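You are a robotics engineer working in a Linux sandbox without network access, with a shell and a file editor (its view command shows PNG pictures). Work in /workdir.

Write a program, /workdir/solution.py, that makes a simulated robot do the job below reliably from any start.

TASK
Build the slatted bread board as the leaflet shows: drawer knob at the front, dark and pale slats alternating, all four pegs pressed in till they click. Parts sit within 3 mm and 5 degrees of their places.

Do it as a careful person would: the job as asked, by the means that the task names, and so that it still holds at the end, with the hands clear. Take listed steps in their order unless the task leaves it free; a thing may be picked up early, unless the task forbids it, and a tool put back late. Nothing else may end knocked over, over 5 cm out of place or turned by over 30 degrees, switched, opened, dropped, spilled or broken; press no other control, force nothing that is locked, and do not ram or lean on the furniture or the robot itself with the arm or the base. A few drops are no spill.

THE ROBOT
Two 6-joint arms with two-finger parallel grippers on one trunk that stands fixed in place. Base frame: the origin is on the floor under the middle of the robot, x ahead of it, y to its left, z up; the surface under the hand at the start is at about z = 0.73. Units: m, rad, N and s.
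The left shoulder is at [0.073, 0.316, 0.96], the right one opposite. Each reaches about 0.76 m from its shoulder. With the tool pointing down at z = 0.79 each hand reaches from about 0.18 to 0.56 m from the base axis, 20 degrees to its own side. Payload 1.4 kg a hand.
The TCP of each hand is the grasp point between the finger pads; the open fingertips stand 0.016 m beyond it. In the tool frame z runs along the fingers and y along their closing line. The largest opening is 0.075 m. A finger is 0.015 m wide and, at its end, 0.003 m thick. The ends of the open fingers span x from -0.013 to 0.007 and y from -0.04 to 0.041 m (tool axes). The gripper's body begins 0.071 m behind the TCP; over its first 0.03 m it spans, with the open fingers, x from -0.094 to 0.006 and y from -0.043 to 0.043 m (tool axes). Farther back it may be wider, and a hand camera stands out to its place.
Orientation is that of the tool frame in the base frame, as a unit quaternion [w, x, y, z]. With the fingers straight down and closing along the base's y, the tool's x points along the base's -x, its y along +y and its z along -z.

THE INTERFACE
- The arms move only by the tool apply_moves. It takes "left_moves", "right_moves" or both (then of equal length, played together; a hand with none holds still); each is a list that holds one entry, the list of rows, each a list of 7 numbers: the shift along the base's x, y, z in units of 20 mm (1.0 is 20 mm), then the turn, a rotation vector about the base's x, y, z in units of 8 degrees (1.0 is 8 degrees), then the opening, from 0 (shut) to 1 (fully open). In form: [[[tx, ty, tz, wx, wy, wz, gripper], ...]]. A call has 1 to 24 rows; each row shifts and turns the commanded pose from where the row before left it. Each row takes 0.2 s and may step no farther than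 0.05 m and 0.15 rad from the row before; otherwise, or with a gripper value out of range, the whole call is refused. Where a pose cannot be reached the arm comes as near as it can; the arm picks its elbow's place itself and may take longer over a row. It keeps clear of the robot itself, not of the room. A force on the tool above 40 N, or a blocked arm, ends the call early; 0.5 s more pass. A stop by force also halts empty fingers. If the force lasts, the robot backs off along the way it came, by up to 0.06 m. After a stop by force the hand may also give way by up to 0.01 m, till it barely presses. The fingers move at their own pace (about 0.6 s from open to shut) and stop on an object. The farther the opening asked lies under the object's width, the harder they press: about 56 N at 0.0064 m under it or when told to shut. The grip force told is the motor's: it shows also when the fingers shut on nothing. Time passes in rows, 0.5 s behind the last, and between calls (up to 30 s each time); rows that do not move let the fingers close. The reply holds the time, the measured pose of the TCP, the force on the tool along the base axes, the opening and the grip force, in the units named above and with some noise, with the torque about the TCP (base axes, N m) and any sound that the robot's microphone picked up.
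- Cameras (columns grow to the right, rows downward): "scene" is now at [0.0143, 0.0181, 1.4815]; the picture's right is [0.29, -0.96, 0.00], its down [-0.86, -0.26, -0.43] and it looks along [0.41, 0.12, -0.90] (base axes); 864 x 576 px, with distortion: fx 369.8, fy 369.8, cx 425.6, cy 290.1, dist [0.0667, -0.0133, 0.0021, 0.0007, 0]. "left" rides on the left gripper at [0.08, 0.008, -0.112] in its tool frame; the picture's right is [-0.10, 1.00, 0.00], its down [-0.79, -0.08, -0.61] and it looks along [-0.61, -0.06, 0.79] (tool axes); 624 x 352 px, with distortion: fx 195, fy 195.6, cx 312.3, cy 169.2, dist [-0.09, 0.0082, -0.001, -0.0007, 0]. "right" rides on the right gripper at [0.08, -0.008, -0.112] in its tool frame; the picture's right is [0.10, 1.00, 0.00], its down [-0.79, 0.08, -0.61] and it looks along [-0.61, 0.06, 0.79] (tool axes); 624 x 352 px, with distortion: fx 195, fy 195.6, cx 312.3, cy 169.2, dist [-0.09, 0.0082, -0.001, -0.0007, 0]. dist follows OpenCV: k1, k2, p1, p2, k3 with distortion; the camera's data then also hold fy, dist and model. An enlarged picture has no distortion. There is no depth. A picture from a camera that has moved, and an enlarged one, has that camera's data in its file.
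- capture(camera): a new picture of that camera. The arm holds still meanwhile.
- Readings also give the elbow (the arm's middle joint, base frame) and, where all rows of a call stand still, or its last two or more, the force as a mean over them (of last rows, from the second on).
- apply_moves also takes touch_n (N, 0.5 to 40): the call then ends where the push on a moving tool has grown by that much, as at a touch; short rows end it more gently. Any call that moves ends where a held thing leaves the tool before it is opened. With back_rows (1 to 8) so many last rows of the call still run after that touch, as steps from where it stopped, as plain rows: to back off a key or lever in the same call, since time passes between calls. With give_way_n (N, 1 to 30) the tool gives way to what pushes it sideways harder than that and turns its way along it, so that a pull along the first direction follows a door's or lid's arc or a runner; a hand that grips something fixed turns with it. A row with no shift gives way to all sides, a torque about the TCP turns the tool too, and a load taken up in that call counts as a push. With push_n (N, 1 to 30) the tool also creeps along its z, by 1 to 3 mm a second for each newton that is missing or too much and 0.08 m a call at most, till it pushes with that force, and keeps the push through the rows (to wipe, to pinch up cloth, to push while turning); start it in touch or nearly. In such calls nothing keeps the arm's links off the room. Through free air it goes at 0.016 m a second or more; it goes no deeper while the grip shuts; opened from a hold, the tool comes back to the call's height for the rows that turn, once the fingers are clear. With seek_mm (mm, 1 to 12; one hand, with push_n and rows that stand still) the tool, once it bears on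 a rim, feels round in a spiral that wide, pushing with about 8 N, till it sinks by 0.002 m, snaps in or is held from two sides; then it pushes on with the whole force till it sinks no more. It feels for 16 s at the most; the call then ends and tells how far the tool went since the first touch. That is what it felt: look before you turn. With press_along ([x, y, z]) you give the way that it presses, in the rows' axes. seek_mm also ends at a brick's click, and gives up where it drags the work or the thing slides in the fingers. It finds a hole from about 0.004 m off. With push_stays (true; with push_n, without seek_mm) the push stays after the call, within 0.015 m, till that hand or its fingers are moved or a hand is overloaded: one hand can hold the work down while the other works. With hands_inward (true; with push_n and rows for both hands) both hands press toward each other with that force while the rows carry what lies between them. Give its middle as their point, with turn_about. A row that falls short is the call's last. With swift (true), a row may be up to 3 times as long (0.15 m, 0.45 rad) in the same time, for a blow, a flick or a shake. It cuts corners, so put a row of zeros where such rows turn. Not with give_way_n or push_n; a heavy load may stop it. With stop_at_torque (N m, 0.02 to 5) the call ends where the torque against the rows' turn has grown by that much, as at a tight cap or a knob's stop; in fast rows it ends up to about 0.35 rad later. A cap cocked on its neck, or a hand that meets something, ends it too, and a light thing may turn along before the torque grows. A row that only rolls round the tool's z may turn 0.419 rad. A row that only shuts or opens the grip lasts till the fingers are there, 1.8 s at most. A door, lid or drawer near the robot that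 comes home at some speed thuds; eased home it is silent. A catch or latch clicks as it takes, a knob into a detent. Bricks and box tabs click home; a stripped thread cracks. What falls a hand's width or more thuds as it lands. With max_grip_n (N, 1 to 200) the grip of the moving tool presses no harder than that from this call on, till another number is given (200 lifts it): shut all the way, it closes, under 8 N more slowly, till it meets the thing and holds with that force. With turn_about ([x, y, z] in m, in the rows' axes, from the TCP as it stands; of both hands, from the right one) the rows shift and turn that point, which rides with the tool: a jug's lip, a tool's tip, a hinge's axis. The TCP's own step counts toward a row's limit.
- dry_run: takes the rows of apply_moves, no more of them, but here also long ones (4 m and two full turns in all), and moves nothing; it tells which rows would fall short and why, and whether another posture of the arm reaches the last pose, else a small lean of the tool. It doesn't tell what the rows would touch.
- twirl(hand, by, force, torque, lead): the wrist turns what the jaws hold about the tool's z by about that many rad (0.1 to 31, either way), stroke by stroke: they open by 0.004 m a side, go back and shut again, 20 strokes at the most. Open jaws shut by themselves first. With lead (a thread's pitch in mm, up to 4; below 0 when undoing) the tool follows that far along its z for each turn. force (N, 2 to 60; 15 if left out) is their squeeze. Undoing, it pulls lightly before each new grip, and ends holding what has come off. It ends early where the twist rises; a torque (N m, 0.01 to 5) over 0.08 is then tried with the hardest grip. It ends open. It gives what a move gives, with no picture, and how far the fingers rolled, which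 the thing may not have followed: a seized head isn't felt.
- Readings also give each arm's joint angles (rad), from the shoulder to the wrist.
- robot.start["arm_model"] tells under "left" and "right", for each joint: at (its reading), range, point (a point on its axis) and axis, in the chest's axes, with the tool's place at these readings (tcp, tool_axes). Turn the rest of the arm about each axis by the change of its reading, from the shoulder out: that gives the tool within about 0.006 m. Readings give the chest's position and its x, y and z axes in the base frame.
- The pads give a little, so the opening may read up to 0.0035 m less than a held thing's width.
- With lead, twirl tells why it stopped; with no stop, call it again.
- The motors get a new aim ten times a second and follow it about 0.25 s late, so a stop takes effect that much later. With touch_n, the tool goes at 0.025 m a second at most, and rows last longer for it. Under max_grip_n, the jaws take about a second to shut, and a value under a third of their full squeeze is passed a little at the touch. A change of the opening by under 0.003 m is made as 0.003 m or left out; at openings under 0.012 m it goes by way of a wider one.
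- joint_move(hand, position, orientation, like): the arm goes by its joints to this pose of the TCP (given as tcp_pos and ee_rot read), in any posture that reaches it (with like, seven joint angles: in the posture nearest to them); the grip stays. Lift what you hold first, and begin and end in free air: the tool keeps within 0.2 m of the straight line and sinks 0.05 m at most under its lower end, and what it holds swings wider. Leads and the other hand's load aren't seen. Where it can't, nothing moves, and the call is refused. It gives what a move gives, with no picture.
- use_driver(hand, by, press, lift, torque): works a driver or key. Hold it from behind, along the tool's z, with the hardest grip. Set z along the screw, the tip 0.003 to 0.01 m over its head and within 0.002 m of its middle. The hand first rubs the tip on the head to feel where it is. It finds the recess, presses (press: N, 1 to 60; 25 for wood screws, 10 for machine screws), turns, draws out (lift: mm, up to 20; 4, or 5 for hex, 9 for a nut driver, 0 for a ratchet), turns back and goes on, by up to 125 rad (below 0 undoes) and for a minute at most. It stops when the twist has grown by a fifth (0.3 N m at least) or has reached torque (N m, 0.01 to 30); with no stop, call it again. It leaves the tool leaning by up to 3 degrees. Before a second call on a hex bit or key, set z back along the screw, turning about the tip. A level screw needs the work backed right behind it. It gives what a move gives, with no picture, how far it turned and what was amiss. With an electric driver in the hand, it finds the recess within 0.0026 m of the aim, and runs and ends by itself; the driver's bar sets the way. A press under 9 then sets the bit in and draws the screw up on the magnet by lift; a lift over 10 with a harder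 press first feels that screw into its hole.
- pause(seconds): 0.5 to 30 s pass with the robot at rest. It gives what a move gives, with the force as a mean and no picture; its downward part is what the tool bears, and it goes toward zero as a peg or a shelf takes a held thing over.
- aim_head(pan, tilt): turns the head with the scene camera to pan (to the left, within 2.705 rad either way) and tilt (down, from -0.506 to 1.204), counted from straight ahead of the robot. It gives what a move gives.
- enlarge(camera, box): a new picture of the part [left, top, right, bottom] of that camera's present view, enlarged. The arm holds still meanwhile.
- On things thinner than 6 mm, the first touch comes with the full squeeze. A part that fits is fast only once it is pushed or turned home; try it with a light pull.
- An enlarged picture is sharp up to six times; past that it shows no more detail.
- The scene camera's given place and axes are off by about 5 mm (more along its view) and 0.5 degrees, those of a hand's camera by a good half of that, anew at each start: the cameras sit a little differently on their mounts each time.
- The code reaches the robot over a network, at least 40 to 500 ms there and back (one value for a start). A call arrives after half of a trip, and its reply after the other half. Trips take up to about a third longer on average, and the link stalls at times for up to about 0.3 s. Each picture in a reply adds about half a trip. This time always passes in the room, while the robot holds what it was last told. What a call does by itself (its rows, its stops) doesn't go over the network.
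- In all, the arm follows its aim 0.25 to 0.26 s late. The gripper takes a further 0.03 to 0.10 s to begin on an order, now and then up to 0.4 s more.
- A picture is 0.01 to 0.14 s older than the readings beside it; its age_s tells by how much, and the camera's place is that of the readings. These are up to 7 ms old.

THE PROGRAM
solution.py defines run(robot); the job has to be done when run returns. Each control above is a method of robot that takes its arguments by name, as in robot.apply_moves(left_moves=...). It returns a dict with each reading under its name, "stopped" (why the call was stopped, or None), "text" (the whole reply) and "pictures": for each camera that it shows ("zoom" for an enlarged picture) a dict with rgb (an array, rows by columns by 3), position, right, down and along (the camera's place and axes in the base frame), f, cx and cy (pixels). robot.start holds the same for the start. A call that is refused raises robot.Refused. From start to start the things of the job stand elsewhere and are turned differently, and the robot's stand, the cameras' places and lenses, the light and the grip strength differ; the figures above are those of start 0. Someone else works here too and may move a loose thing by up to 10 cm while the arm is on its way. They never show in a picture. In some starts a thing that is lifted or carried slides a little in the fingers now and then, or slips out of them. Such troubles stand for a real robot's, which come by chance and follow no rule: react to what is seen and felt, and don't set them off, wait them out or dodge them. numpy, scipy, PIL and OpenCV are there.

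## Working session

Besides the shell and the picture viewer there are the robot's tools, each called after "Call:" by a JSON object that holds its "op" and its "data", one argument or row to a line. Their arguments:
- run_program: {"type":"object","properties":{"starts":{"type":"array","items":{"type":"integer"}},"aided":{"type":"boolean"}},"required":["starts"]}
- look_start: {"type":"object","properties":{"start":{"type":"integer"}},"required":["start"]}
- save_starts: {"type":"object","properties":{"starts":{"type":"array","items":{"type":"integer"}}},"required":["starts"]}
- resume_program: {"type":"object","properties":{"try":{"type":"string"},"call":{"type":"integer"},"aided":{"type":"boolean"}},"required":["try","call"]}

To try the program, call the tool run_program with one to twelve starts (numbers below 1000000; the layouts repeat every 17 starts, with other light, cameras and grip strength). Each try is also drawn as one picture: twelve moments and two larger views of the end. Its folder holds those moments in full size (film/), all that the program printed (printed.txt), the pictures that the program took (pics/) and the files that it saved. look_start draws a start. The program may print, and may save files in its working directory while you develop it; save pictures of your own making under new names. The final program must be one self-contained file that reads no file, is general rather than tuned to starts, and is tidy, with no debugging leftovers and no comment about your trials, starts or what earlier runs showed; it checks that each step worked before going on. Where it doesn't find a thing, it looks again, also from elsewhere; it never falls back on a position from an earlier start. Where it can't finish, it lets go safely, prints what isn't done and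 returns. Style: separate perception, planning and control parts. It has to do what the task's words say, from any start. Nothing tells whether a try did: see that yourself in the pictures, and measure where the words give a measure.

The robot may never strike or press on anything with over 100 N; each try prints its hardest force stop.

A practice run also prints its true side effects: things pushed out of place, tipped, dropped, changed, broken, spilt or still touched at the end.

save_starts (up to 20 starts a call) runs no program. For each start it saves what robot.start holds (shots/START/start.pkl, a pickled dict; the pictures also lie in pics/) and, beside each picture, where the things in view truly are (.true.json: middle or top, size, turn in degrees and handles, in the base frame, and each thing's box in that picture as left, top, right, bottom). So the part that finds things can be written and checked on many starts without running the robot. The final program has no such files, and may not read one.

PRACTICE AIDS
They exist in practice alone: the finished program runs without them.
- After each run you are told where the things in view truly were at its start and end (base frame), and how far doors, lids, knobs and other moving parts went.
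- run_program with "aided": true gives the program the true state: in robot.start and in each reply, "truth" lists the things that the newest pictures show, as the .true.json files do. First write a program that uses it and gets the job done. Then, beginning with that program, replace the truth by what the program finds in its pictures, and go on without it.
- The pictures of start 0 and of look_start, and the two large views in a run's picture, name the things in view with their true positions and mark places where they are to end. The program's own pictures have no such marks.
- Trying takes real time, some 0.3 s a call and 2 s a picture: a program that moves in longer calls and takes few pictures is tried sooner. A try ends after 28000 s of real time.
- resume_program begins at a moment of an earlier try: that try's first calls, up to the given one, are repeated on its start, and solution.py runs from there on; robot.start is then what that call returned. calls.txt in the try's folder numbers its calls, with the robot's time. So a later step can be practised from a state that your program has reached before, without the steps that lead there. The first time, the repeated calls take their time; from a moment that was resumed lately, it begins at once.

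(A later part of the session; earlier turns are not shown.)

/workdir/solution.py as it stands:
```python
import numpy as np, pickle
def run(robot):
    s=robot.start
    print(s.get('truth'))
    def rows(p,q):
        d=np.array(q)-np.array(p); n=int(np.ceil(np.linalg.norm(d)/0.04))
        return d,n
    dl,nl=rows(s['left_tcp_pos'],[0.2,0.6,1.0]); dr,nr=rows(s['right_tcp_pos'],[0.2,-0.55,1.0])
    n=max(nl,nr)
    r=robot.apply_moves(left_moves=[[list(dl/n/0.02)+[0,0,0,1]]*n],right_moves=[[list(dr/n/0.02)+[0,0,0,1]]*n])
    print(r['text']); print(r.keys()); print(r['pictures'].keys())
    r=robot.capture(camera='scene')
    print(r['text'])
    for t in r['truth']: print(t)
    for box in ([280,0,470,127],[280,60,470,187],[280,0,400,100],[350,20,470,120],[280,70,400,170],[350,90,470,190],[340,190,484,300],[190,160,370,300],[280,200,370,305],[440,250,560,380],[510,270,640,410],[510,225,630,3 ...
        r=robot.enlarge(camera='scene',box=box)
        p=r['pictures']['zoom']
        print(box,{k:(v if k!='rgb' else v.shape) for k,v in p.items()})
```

```bash
cd /workdir; ls -R runs/003_start0; cut -c1-400 runs/003_start0/printed.txt | head -80; cat runs/003_start0/calls.txt
```

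```text
runs/003_start0:
calls.txt
film
film.png
pics
printed.txt
solution.py

runs/003_start0/film:
00_0s.png
01_0s.png
02_0s.png
03_3s.png
04_3s.png
05_3s.png
06_3s.png
07_3s.png
08_3s.png
09_5s.png
10_5s.png
11_5s.png

runs/003_start0/pics:
000_left.json
000_left.png
000_right.json
000_right.png
000_scene.json
000_scene.png
002_scene.json
002_scene.png
003_zoom.json
003_zoom.png
004_zoom.json
004_zoom.png
005_zoom.json
005_zoom.png
006_zoom.json
006_zoom.png
007_zoom.json
007_zoom.png
008_zoom.json
008_zoom.png
009_zoom.json
009_zoom.png
010_zoom.json
010_zoom.png
011_zoom.json
011_zoom.png
012_zoom.json
012_zoom.png
013_zoom.json
013_zoom.png
014_zoom.json
014_zoom.png
[{'name': 'bread board base', 'centre': [0.461, 0.191, 0.741], 'size': [0.2, 0.22, 0.022], 'yaw': -89.0, 'tilt': 0, 'foot_top_z': [0.73, 0.752]}, {'name': 'notched rail', 'centre': [0.347, -0.002, 0.755], 'size': [0.024, 0.22, 0.034], 'yaw': -92.0, 'tilt': 0, 'foot_top_z': [0.738, 0.772]}, {'name': 'notched rail', 'centre': [0.345, -0.068, 0.755], 'size': [0.024, 0.22, 0.034], 'yaw': -92.0, 'tilt'
time_s: 3.3
left_tcp_pos: [0.1984, 0.584, 1.0005]
left_ee_rot: [-0.003, 0.0, 1.0, 0.006]
left_wrist_force: [0.1, 1.4, 0.2]
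left_torque: [0.01, -0.01, 0.01]
left_width: 0.075
left_finger_force: 0.1
left_joint angles: [-0.995, 0.25, 0.0, 1.464, 1.422, 1.581, -0.995]
left_elbow: [0.106, 0.3711, 1.216]
right_tcp_pos: [0.2112, -0.4264, 0.9929]
right_ee_rot: [-0.017, -0.016, 1.0, 0.002]
right_wrist_force: [0.0, 1.6, 0.0]
right_torque: [0.0, 0.01, 0.02]
right_width: 0.075
right_finger_force: 0.0
right_joint angles: [-0.56, -0.126, 0.0, 1.899, 1.4, 1.585, -0.593]
right_elbow: [0.049, -0.2932, 1.222]
left joints allow a turn about the tool's z of: [1.047, -3.142]
right joints allow a turn about the tool's z of: [2.967, -1.396]
the right forearm leant on something, up to 37 N
chest position: [-0.0001, -0.0001, 0.96]
chest axes: [[1.0, -0.0001, 0.0], [0.0001, 1.0, -0.0001], [0.0, 0.0001, 1.0]]
head pan, tilt: [0.291, 1.124]
hardest press of base, trunk or arm so far: 36 N
stops so far: 1
stopped in row 14 (right hand): the arm was blocked (forearm on something outside); the commanded pose is now the measured one
dict_keys(['stopped', 'text', 'time_s', 'left_tcp_pos', 'left_ee_rot', 'left_wrist_force', 'left_torque', 'left_width', 'left_finger_force', 'left_joint angles', 'left_elbow', 'right_tcp_pos', 'right_ee_rot', 'right_wrist_force', 'right_torque', 'right_width', 'right_finger_force', 'right_joint angles', 'right_elbow', "left joints allow a turn about the tool's z of", "right joints allow a turn abo
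dict_keys([])
taken
{'name': 'bread board base', 'centre': [0.461, 0.191, 0.741], 'size': [0.2, 0.22, 0.022], 'yaw': -89.0, 'tilt': 0, 'foot_top_z': [0.73, 0.752]}
{'name': 'notched rail', 'centre': [0.347, -0.002, 0.755], 'size': [0.024, 0.22, 0.034], 'yaw': -92.0, 'tilt': 0, 'foot_top_z': [0.738, 0.772]}
{'name': 'notched rail', 'centre': [0.345, -0.068, 0.755], 'size': [0.024, 0.22, 0.034], 'yaw': -92.0, 'tilt': 0, 'foot_top_z': [0.738, 0.772]}
{'name': 'back rail', 'centre': [0.548, 0.52, 0.755], 'size': [0.151, 0.016, 0.034], 'yaw': -90.0, 'tilt': 0, 'foot_top_z': [0.738, 0.772]}
{'name': 'crumb drawer', 'centre': [0.34, -0.2, 0.755], 'size': [0.149, 0.223, 0.034], 'yaw': -92.0, 'tilt': 0, 'foot_top_z': [0.738, 0.772]}
{'name': 'dark slat', 'centre': [0.258, 0.52, 0.752], 'size': [0.188, 0.012, 0.012], 'yaw': -90.0, 'tilt': 0, 'foot_top_z': [0.746, 0.758]}
{'name': 'pale slat', 'centre': [0.422, 0.52, 0.752], 'size': [0.188, 0.012, 0.012], 'yaw': -90.0, 'tilt': 0, 'foot_top_z': [0.746, 0.758]}
{'name': 'dark slat', 'centre': [0.299, 0.52, 0.752], 'size': [0.188, 0.012, 0.012], 'yaw': -90.0, 'tilt': 0, 'foot_top_z': [0.746, 0.758]}
{'name': 'pale slat', 'centre': [0.34, 0.52, 0.752], 'size': [0.188, 0.012, 0.012], 'yaw': -90.0, 'tilt': 0, 'foot_top_z': [0.746, 0.758]}
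{'name': 'dark slat', 'centre': [0.381, 0.52, 0.752], 'size': [0.188, 0.012, 0.012], 'yaw': -90.0, 'tilt': 0, 'foot_top_z': [0.746, 0.758]}
{'name': 'pale slat', 'centre': [0.504, 0.52, 0.752], 'size': [0.188, 0.012, 0.012], 'yaw': -90.0, 'tilt': 0, 'foot_top_z': [0.746, 0.758]}
{'name': 'dark slat', 'centre': [0.463, 0.52, 0.752], 'size': [0.188, 0.012, 0.012], 'yaw': -90.0, 'tilt': 0, 'foot_top_z': [0.746, 0.758]}
{'name': 'keeper strip', 'centre': [0.489, -0.135, 0.75], 'size': [0.024, 0.22, 0.009], 'yaw': -2.0, 'tilt': 0, 'foot_top_z': [0.746, 0.755]}
{'name': 'keeper strip', 'centre': [0.539, -0.136, 0.75], 'size': [0.024, 0.22, 0.009], 'yaw': -2.0, 'tilt': 0, 'foot_top_z': [0.746, 0.755]}
{'name': 'locking peg', 'centre': [0.28, 0.36, 0.769], 'size': [0.016, 0.016, 0.062], 'yaw': -90.0, 'tilt': 0, 'foot_top_z': [0.738, 0.8]}
{'name': 'locking peg', 'centre': [0.35, 0.36, 0.769], 'size': [0.016, 0.016, 0.062], 'yaw': -90.0, 'tilt': 0, 'foot_top_z': [0.738, 0.8]}
[280, 0, 470, 127] {'position': array([0.0142, 0.0184, 1.4815]), 'right': array([ 2.866e-01, -9.581e-01,  2.000e-04]), 'down': array([-0.864 , -0.2585, -0.4321]), 'along': array([ 0.4141,  0.1236, -0.9018]), 'f': 1709.8, 'cx': 661.3, 'cy': 1307.3, 'age_s': 0.037, 'rgb': (576, 864, 3)}
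[280, 60, 470, 187] {'position': array([0.0142, 0.0184, 1.4815]), 'right': array([ 2.866e-01, -9.581e-01,  2.000e-04]), 'down': array([-0.864 , -0.2585, -0.4321]), 'along': array([ 0.4141,  0.1236, -0.9018]), 'f': 1699.8, 'cx': 661.0, 'cy': 1040.7, 'age_s': 0.039, 'rgb': (576, 864, 3)}
[280, 0, 400, 100] {'position': array([0.0142, 0.0184, 1.4815]), 'right': array([ 2.866e-01, -9.581e-01,  2.000e-04]), 'down': array([-0.864 , -0.2585, -0.4321]), 'along': array([ 0.4141,  0.1236, -0.9018]), 'f': 2232.0, 'cx': 937.5, 'cy': 1700.4, 'age_s': 0.042, 'rgb': (576, 864, 3)}
[350, 20, 470, 120] {'position': array([0.0142, 0.0184, 1.4815]), 'right': array([ 2.866e-01, -9.581e-01,  2.000e-04]), 'down': array([-0.864 , -0.2585, -0.4321]), 'along': array([ 0.414 ,  0.1236, -0.9018]), 'f': 2235.7, 'cx': 524.9, 'cy': 1591.6, 'age_s': 0.045, 'rgb': (576, 864, 3)}
[280, 70, 400, 170] {'position': array([0.0142, 0.0184, 1.4815]), 'right': array([ 2.866e-01, -9.581e-01,  2.000e-04]), 'down': array([-0.864 , -0.2585, -0.4321]), 'along': array([ 0.414 ,  0.1236, -0.9018]), 'f': 2181.7, 'cx': 930.1, 'cy': 1275.7, 'age_s': 0.048, 'rgb': (576, 864, 3)}
[350, 90, 470, 190] {'position': array([0.0142, 0.0184, 1.4815]), 'right': array([ 2.866e-01, -9.581e-01,  2.000e-04]), 'down': array([-0.864 , -0.2585, -0.4321]), 'along': array([ 0.414 ,  0.1236, -0.9018]), 'f': 2181.7, 'cx': 523.4, 'cy': 1163.5, 'age_s': 0.041, 'rgb': (576, 864, 3)}
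[340, 190, 484, 300] {'position': array([0.0142, 0.0184, 1.4815]), 'right': array([ 2.866e-01, -9.581e-01,  2.000e-04]), 'down': array([-0.864 , -0.2585, -0.4321]), 'along': array([ 0.414 ,  0.1236, -0.9018]), 'f': 1942.6, 'cx': 502.9, 'cy': 523.9, 'age_s': 0.024, 'rgb': (576, 864, 3)}
[190, 160, 370, 300] {'position': array([0.0142, 0.0184, 1.4815]), 'right': array([ 2.866e-01, -9.581e-01,  2.000e-04]), 'down': array([-0.864 , -0.2585, -0.4321]), 'along': array([ 0.414 ,  0.1236, -0.9018]), 'f': 1531.3, 'cx': 1023.2, 'cy': 534.9, 'age_s': 0.05, 'rgb': (576, 864, 3)}
[280, 200, 370, 305] {'position': array([0.0142, 0.0184, 1.4815]), 'right': array([ 2.866e-01, -9.581e-01,  2.000e-04]), 'down': array([-0.864 , -0.2585, -0.4321]), 'along': array([ 0.414 ,  0.1236, -0.9018]), 'f': 2035.9, 'cx': 981.5, 'cy': 494.1, 'age_s': 0.043, 'rgb': (576, 864, 3)}
[440, 250, 560, 380] {'position': array([0.0142, 0.0184, 1.4815]), 'right': array([ 2.866e-01, -9.581e-01,  2.000e-04]), 'down': array([-0.864 , -0.2585, -0.4321]), 'along': array([ 0.414 ,  0.1236, -0.9018]), 'f': 1645.5, 'cx': 103.9, 'cy': 178.1, 'age_s': 0.035, 'rgb': (576, 864, 3)}
[510, 270, 640, 410] {'position': array([0.0142, 0.0184, 1.4815]), 'right': array([ 2.866e-01, -9.581e-01,  2.000e-04]), 'down': array([-0.864 , -0.2585, -0.4321]), 'along': array([ 0.414 ,  0.1236, -0.9018]), 'f': 1538.2, 'cx': -178.3, 'cy': 83.2, 'age_s': 0.038, 'rgb': (576, 864, 3)}
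[510, 225, 630, 305] {'position': array([0.0142, 0.0184, 1.4815]), 'right': array([ 2.866e-01, -9.581e-01,  2.000e-04]), 'down': array([-0.864 , -0.2585, -0.4321]), 'along': array([ 0.414 ,  0.1236, -0.9018]), 'f': 2674.4, 'cx': -596.6, 'cy': 469.1, 'age_s': 0.041, 'rgb': (576, 864, 3)}
1 3.3 s apply_moves
2 3.4 s capture
3 3.6 s enlarge
4 3.7 s enlarge
5 3.9 s enlarge
6 4.1 s enlarge
7 4.2 s enlarge
8 4.4 s enlarge
9 4.6 s enlarge
10 4.7 s enlarge
11 4.9 s enlarge
12 5.0 s enlarge
13 5.2 s enlarge
14 5.4 s enlarge
```

View /workdir/runs/003_start0/film.png

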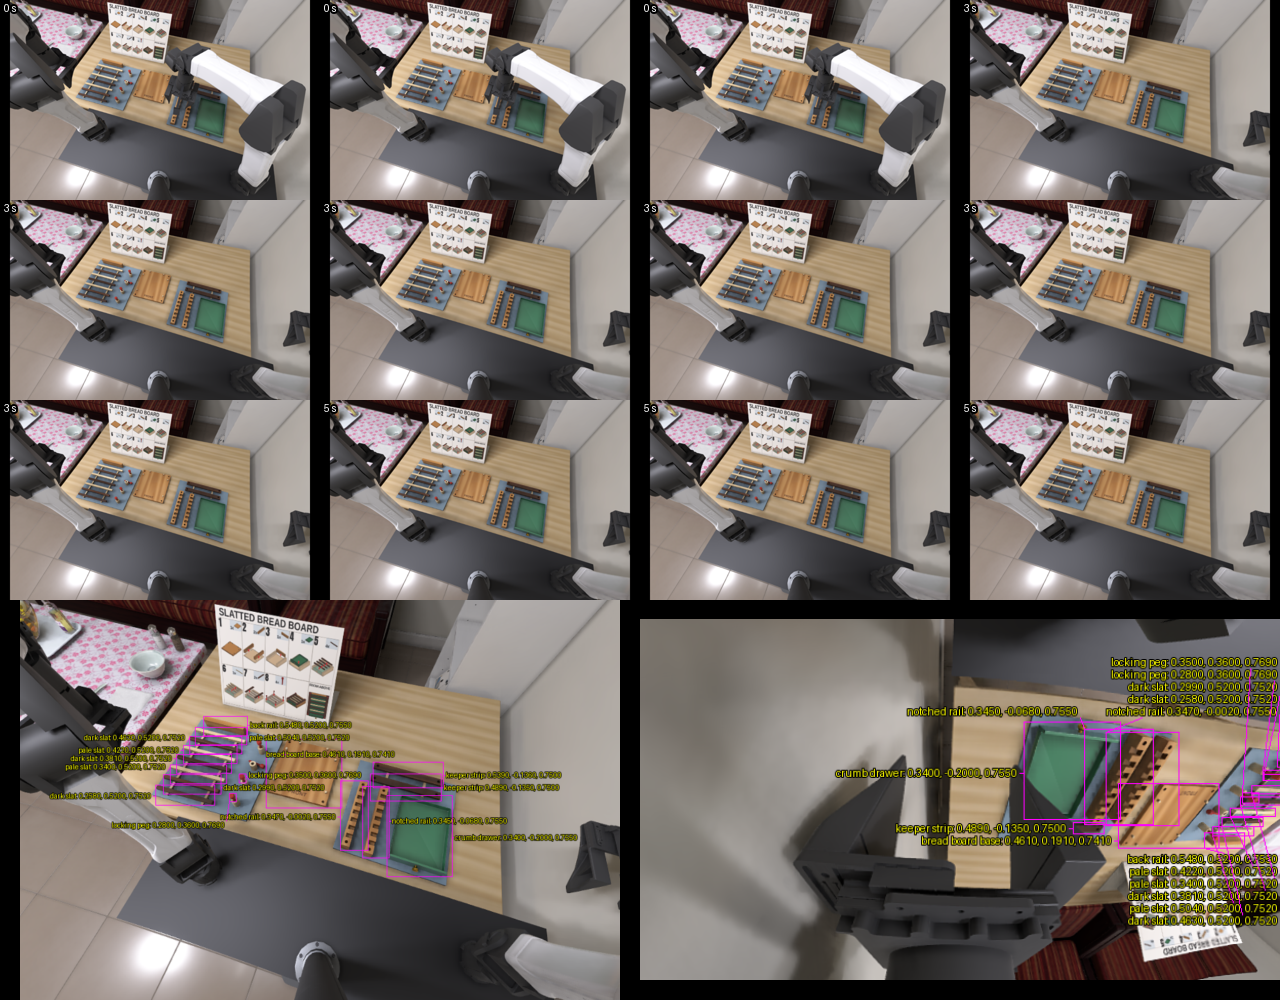

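```bash
cd /workdir; cat > tmp/tile.py <<'E'
import sys, cv2, numpy as np
out=sys.argv[1]; nc=int(sys.argv[2]); sc=float(sys.argv[3]); fs=sys.argv[4:]
ims=[cv2.imread(f) for f in fs]
h=max(i.shape[0] for i in ims); w=max(i.shape[1] for i in ims)
ims2=[]
for f,i in zip(fs,ims):
    c=np.zeros((h,w,3),np.uint8); c[:i.shape[0],:i.shape[1]]=i
    c=cv2.resize(c,None,fx=sc,fy=sc,interpolation=cv2.INTER_CUBIC if sc>1 else cv2.INTER_AREA)
    cv2.putText(c,f.split('/')[-1][:-4],(3,14),0,0.5,(0,255,255),1); ims2.append(c)
while len(ims2)%nc: ims2.append(np.zeros_like(ims2[0]))
cv2.imwrite(out,np.vstack([np.hstack(ims2[i:i+nc]) for i in range(0,len(ims2),nc)]))
E
P=runs/003_start0/pics; python3 tmp/tile.py tmp/a.png 2 1 $P/005_zoom.png $P/006_zoom.png $P/007_zoom.png $P/008_zoom.png;  python3 tmp/tile.py tmp/b.png 2 1 $P/009_zoom.png $P/010_zoom.png $P/011_zoom.png $P/012_zoom.png $P/013_zoom.png $P/014_zoom.png
```

```text
(no output)
```

View /workdir/tmp/a.png

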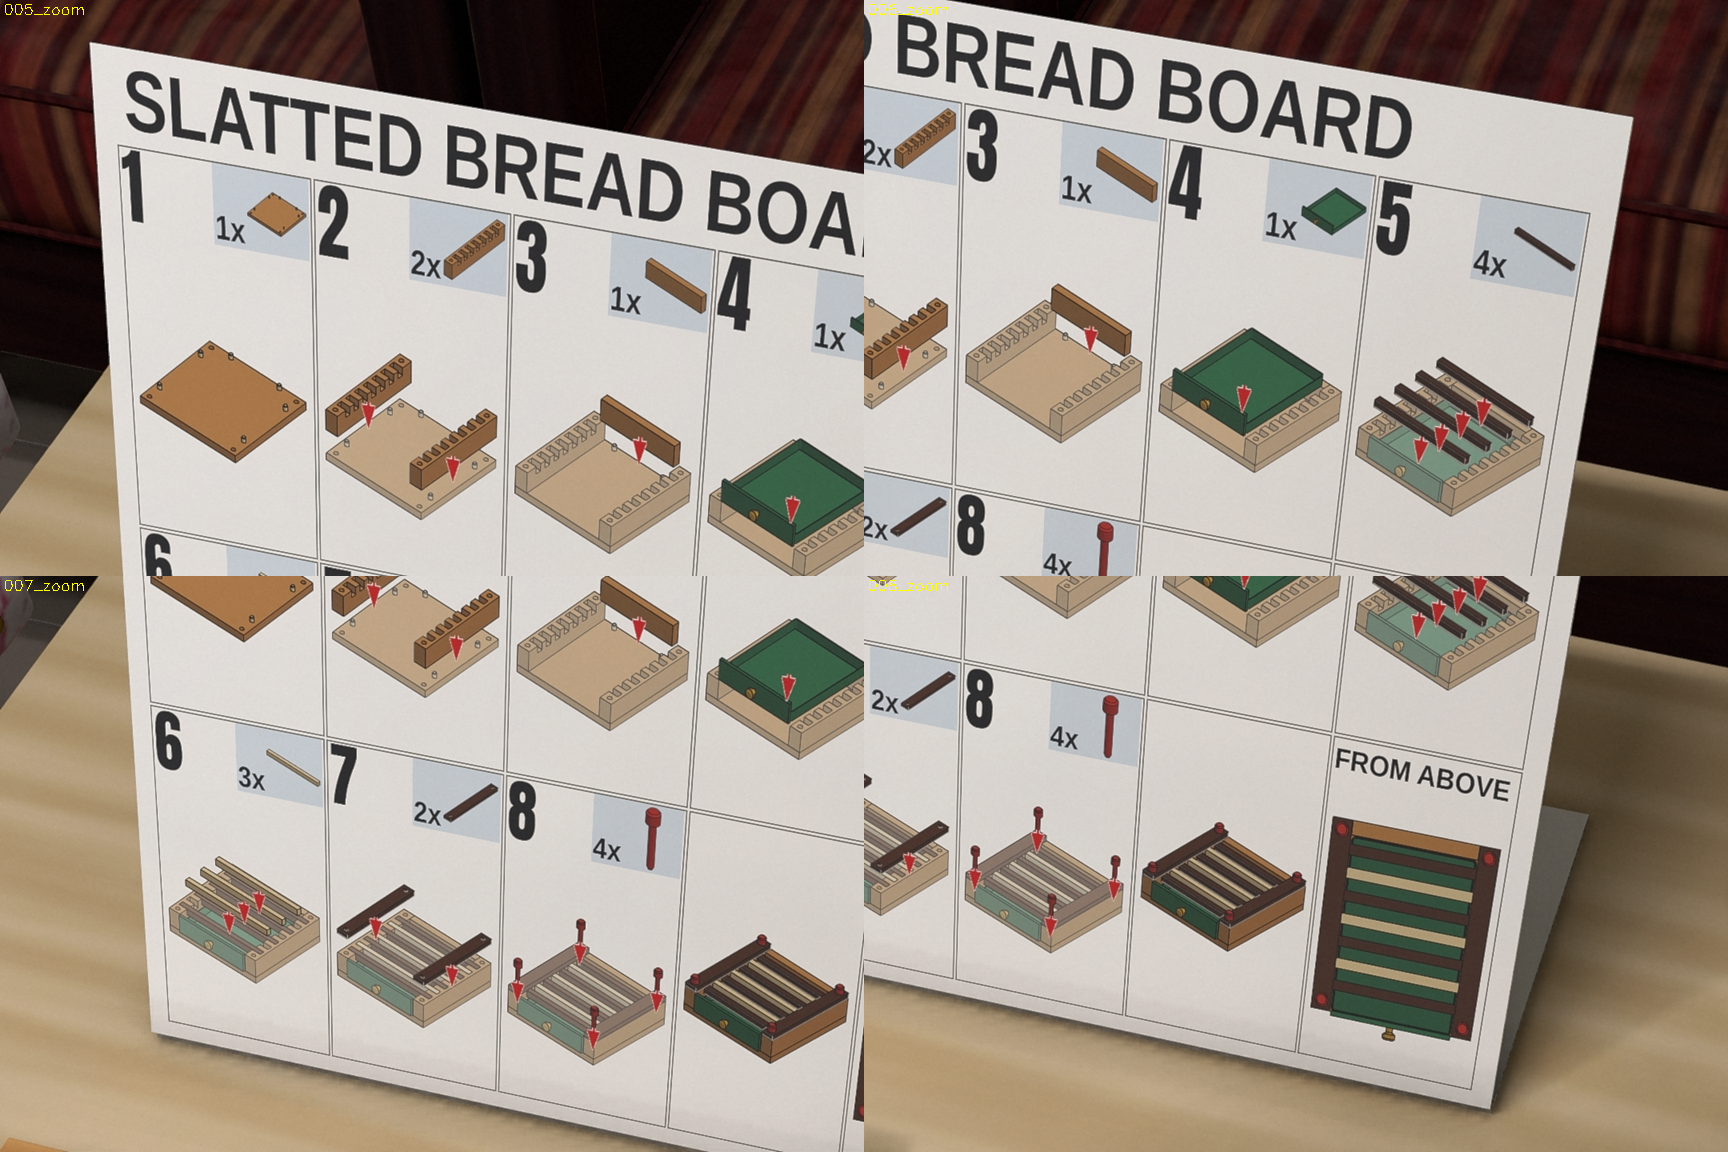

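View /workdir/tmp/b.png

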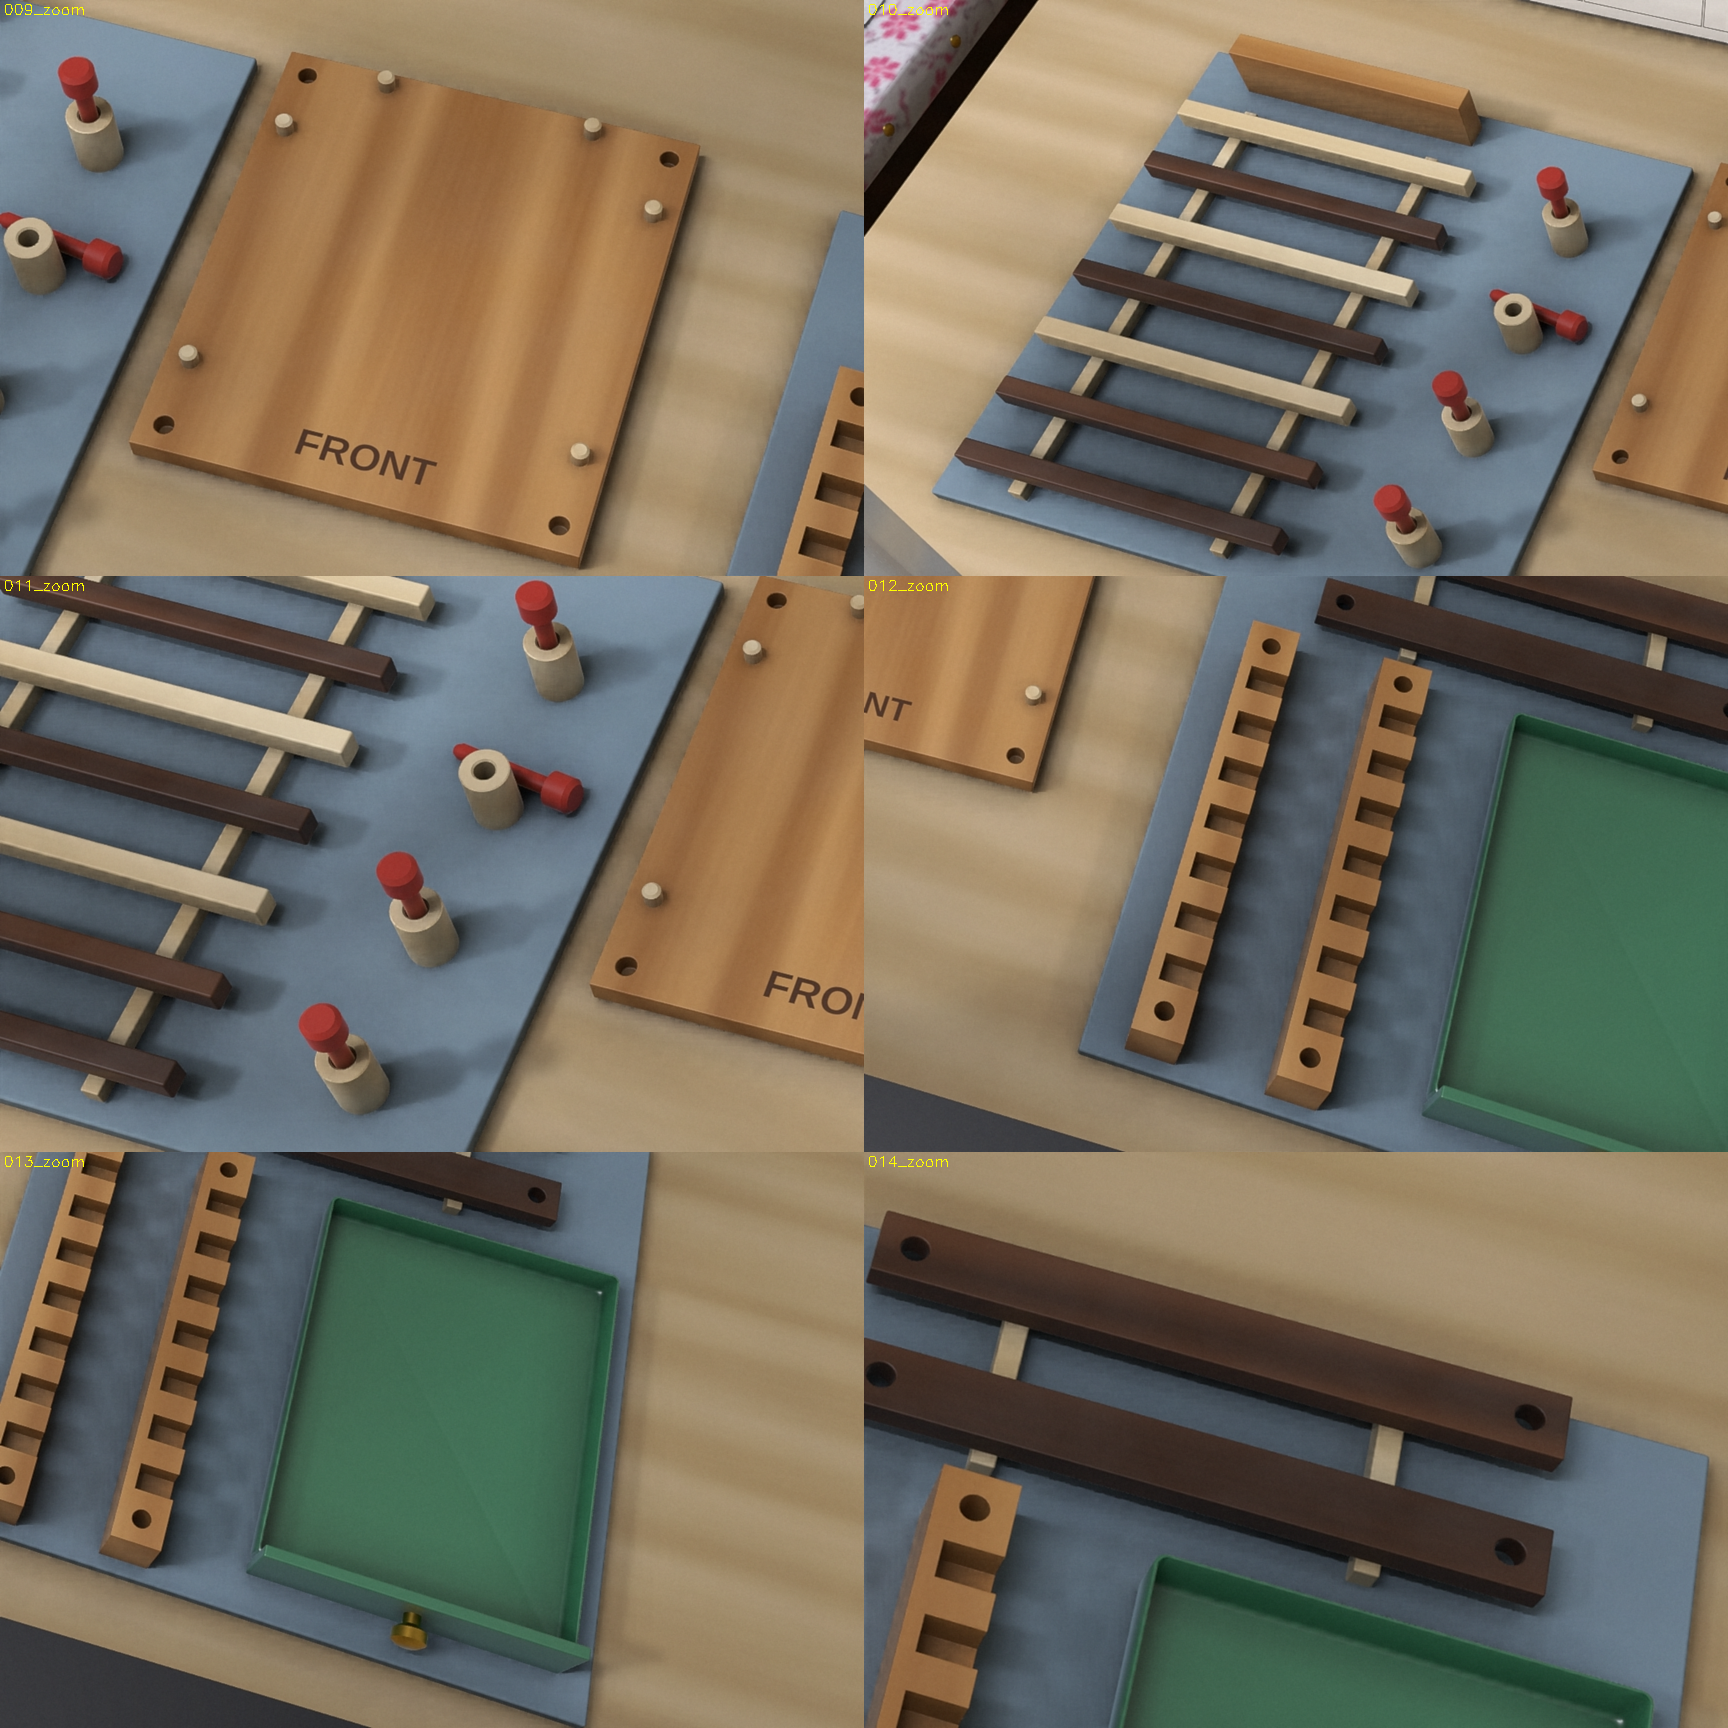

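```bash
cd /workdir; mkdir -p dev; cat > dev/exp_common.py <<'E'
import numpy as np, pickle, time
from scipy.spatial.transform import Rotation as Rot
def Rq(q): return Rot.from_quat([q[1],q[2],q[3],q[0]]).as_matrix()
def rv(R): return Rot.from_matrix(R).as_rotvec()
def ex(v): return Rot.from_rotvec(v).as_matrix()
DOWN=np.diag([-1.,1,-1])
def ori(yaw=0,pitch=0,roll=0):
    return ex([0,0,np.radians(yaw)])@ex([0,-np.radians(pitch),0])@ex([np.radians(roll),0,0])@DOWN
class Bot:
    def __init__(s,robot):
        s.r=robot; s.last=robot.start; s.log=[('start',robot.start)]
        s.cmd={h:[np.array(s.last[h+'_tcp_pos']),Rq(s.last[h+'_ee_rot'])] for h in('left','right')}
        s.g={h:s.last[h+'_width']/0.075 for h in('left','right')}
        s.g={h:min(1,v) for h,v in s.g.items()}
    def pos(s,h): return np.array(s.last[h+'_tcp_pos'])
    def rot(s,h): return Rq(s.last[h+'_ee_rot'])
    def rows(s,h,rows,tag='',**kw):
        r=s.r.apply_moves(**{h+'_moves':[rows]},**kw); s.last=r; s.log.append((tag,r))
        if r['stopped']:
            print('STOP',tag,r['stopped']); s.cmd[h]=[s.pos(h),s.rot(h)]
        return r
    def rel(s,h,d=(0,0,0),w=(0,0,0),g=None,n=None,tag='',hold=0,**kw):
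        d=np.array(d,float); w=np.array(w,float)
        if g is not None: s.g[h]=g
        if n is None: n=max(1,int(np.ceil(max(np.linalg.norm(d)/0.03,np.linalg.norm(w)/0.12))))
        s.cmd[h]=[s.cmd[h][0]+d,ex(w)@s.cmd[h][1]]
        rows=[[*map(float,d/n/0.02),*map(float,w/n/np.radians(8)),s.g[h]]]*n+[[0,0,0,0,0,0,s.g[h]]]*hold
        while rows:
            r=s.rows(h,rows[:24],tag,**kw); rows=rows[24:]
            if r['stopped']: break
        return r
    def go(s,h,p,R,**kw):
        return s.rel(h,np.array(p)-s.cmd[h][0],rv(R@s.cmd[h][1].T),**kw)
    def err(s,h):
        return np.round((s.pos(h)-s.cmd[h][0])*1e3,1),np.round(np.degrees(rv(s.rot(h)@s.cmd[h][1].T)),2)
    def zoom(s,cam,box,tag=''):
        r=s.r.enlarge(camera=cam,box=[float(b) for b in box]); s.log.append((tag,dict(r,state={k:v for k,v in s.last.items() if k!='pictures'}))); return r
    def cap(s,cam,tag=''):
        r=s.r.capture(camera=cam); s.log.append((tag,dict(r,state={k:v for k,v in s.last.items() if k!='pictures'}))); return r
    def save(s): pickle.dump(s.log,open('log.pkl','wb'))
E
cat dev/exp_common.py > solution.py; cat >> solution.py <<'E'
def run(robot):
    b=Bot(robot); t0=time.time()
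    b.go('right',[0.2,-0.25,0.97],ori()); print(b.err('right'))
    b.go('left',[0.2,0.45,0.97],ori()); print(b.err('left'))
    for box in ([350,200,470,300],[450,270,540,380],[520,270,630,405],[515,230,615,295],[285,195,365,305],[190,220,310,300],[220,160,340,240]): b.zoom('scene',box,'geo')
    print('t',time.time()-t0)
    h='left'
    b.go(h,[0.42,0.2,0.95],ori()); print(b.err(h))
    b.go(h,[0.42,0.2,0.85],ori()); print(b.err(h))
    r=b.cap(h,'a'); print(r.keys())
    r=b.zoom(h,[100,0,524,240],'a'); print(r['pictures']['zoom']['rgb'].shape)
    for ax in range(3):
        out=[]; p0=b.pos(h); c0=b.cmd[h][0].copy()
        for st in [1]*6+[-1]*12+[1]*6:
            d=np.zeros(3); d[ax]=st*0.001
            b.rel(h,d,tag='step')
            print(ax,np.round((b.cmd[h][0]-c0)*1e3,1),np.round((b.pos(h)-p0)*1e3,1),b.err(h)[1],b.last[h+'_wrist_force'])
    print('t',time.time()-t0)
    for ax in range(3):
        R0=b.rot(h); c0=b.cmd[h][1].copy()
        for st in [1]*4+[-1]*8+[1]*4:
            d=np.zeros(3); d[ax]=st*np.radians(0.5)
            b.rel(h,w=d,tag='step')
            print(ax,np.round(np.degrees(rv(b.cmd[h][1]@c0.T)),1),np.round(np.degrees(rv(b.rot(h)@R0.T)),2),b.err(h)[0])
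    print('t',time.time()-t0)
    print(b.last['text'])
    b.save()
E
```

```text
(no output)
```

Call:
{"op": "run_program", "data": {
  "starts": [0]
}}

```text
start 0: the program ran to its end; ended at 107 s after 133 calls; force stops 0; side effects: none; picture: runs/004_start0/film.png
truly, at the start (base frame, m): bread board base middle [0.461, 0.191, 0.741], turned -89.0 degrees; notched rail middle [0.347, -0.002, 0.755], turned -92.0 degrees; notched rail middle [0.345, -0.068, 0.755], turned -92.0 degrees; back rail middle [0.548, 0.52, 0.755], turned -90.0 degrees; crumb drawer middle [0.34, -0.2, 0.755], turned -92.0 degrees; dark slat middle [0.258, 0.52, 0.752], turned -90.0 degrees; pale slat middle [0.422, 0.52, 0.752], turned -90.0 degrees; dark slat middle [0.299, 0.52, 0.752], turned -90.0 degrees; pale slat middle [0.34, 0.52, 0.752], turned -90.0 degrees; dark slat middle [0.381, 0.52, 0.752], turned -90.0 degrees; pale slat middle [0.504, 0.52, 0.752], turned -90.0 degrees; dark slat middle [0.463, 0.52, 0.752], turned -90.0 degrees; keeper strip middle [0.489, -0.135, 0.75], turned -2.0 degrees; keeper strip middle [0.539, -0.136, 0.75], turned -2.0 degrees; locking peg middle [0.28, 0.36, 0.769], turned -90.0 degrees; locking peg middle [0.35, 0.36, 0.769], turned -90.0 degrees
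truly, at the end (base frame, m): bread board base middle [0.461, 0.191, 0.741], turned -89.0 degrees; notched rail middle [0.347, -0.002, 0.755], turned -92.0 degrees; notched rail middle [0.345, -0.068, 0.755], turned -92.0 degrees; back rail middle [0.548, 0.52, 0.755], turned -90.0 degrees; crumb drawer middle [0.34, -0.2, 0.755], turned -92.0 degrees; dark slat middle [0.258, 0.52, 0.752], turned -90.0 degrees; pale slat middle [0.422, 0.52, 0.752], turned -90.0 degrees; dark slat middle [0.299, 0.52, 0.752], turned -90.0 degrees; pale slat middle [0.34, 0.52, 0.752], turned -90.0 degrees; dark slat middle [0.381, 0.52, 0.752], turned -90.0 degrees; pale slat middle [0.504, 0.52, 0.752], turned -90.0 degrees; dark slat middle [0.463, 0.52, 0.752], turned -90.0 degrees; keeper strip middle [0.489, -0.135, 0.75], turned -2.0 degrees; keeper strip middle [0.539, -0.136, 0.75], turned -2.0 degrees; locking peg middle [0.28, 0.36, 0.769], turned -90.0 degrees; locking peg middle [0.35, 0.36, 0.769], turned -90.0 degrees
0.  1. -0.] [ 0.23  1.03 -0.  ] [-0.4  0.5 -0.4]
1 [-0.   1.5 -0. ] [ 0.23  1.03 -0.  ] [-0.2  0.2 -0.4]
1 [-0.  2. -0.] [ 0.35  1.37 -0.12] [-0.4  0.  -0.1]
1 [-0.   1.5 -0. ] [ 0.35  1.37 -0.12] [-0.4  0.  -0.1]
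1 [-0.  1. -0.] [ 0.34  1.14 -0.23] [-0.9 -0.3 -1.5]
1 [-0.   0.5 -0. ] [0.46 0.69 0.23] [-1.   0.1 -0.9]
1 [-0.  0.  0.] [0.46 0.46 0.11] [-1.8  0.5 -1. ]
1 [-0.  -0.5  0. ] [ 0.69 -0.23  0.  ] [-1.5  0.4 -0.6]
1 [-0. -1.  0.] [ 0.57 -0.92  0.  ] [-0.8  0.6 -1.4]
1 [-0.  -1.5  0. ] [ 0.57 -1.03  0.  ] [-0.8  0.6 -1.1]
1 [-0. -2.  0.] [ 0.34 -1.95  0.01] [-0.9  0.8 -0.3]
1 [-0.  -1.5  0. ] [ 0.23 -1.95  0.12] [-0.1  0.8  0.1]
1 [-0. -1.  0.] [ 0.46 -1.38  0.01] [ 0.1  0.5 -0.8]
1 [-0.  -0.5  0. ] [ 0.57 -0.69  0.  ] [-0.2  0.4 -0.5]
1 [-0. -0.  0.] [ 0.46 -0.46  0.  ] [0.7 0.1 0. ]
2 [ 0.  -0.   0.5] [-0.12  0.23  0.34] [-0.1  1.  -0.4]
2 [ 0. -0.  1.] [-0.    0.23  0.92] [-0.5  0.9 -1.2]
2 [ 0.  -0.   1.5] [-0.12  0.23  1.49] [-0.2  0.9 -0.4]
2 [ 0. -0.  2.] [-0.01  0.11  1.72] [ 0.   0.4 -0.1]
2 [ 0.  -0.   1.5] [-0.01  0.11  1.72] [-0.1  0.4 -0.2]
2 [ 0. -0.  1.] [-0.    0.11  1.15] [-0.2  0.  -0.4]
2 [ 0.  -0.   0.5] [-0.    0.11  0.92] [-0.3 -0.2 -0.4]
2 [0. 0. 0.] [-0.    0.23  0.57] [-0.9  0.1 -0.7]
2 [-0.   0.  -0.5] [ 0.    0.11 -0.11] [ 0.2  0.7 -0.4]
2 [-0.  0. -1.] [-0.11  0.   -0.34] [ 0.4  0.5 -0.6]
2 [-0.   0.  -1.5] [-0.11  0.34 -1.38] [ 0.3  0.9 -0.9]
2 [-0.  0. -2.] [-0.11  0.34 -1.72] [ 0.   0.6 -1.1]
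2 [-0.   0.  -1.5] [-0.11  0.46 -1.26] [-0.1  0.7 -1.1]
2 [-0.  0. -1.] [ 0.    0.69 -0.92] [-1.4  0.5 -1.6]
2 [-0.   0.  -0.5] [-0.11  0.57 -0.57] [ 0.   0.2 -0.4]
2 [ 0.  0. -0.] [-0.11  0.46 -0.  ] [-0.5  0.3 -0.7]
t 158.07570242881775
time_s: 107.0
left_tcp_pos: [0.4195, 0.2003, 0.8493]
left_ee_rot: [0.0, 0.001, 1.0, -0.001]
left_wrist_force: [2.0, 0.1, -0.6]
left_torque: [-0.02, -0.03, 0.03]
left_width: 0.075
left_finger_force: 0.0
left_joint angles: [0.243, 0.639, 0.0, 1.506, 0.998, 1.569, 0.239]
left_elbow: [0.2321, 0.2569, 1.1719]
right_tcp_pos: [0.2, -0.2505, 0.9699]
right_ee_rot: [0.001, 0.0, 1.0, -0.002]
right_wrist_force: [-0.8, 0.0, -0.2]
right_torque: [-0.01, 0.01, -0.01]
right_width: 0.075
right_finger_force: 0.1
right_joint angles: [0.265, -0.314, 0.0, 2.128, 1.326, 1.574, 0.265]
right_elbow: [0.0011, -0.3162, 1.2108]
left joints allow a turn about the tool's z of: [2.269, -1.745]
chest position: [-0.0001, -0.0001, 0.96]
chest axes: [[1.0, 0.0, 0.0], [0.0, 1.0, 0.0], [0.0, 0.0, 1.0]]
head pan, tilt: [0.291, 1.124]
```

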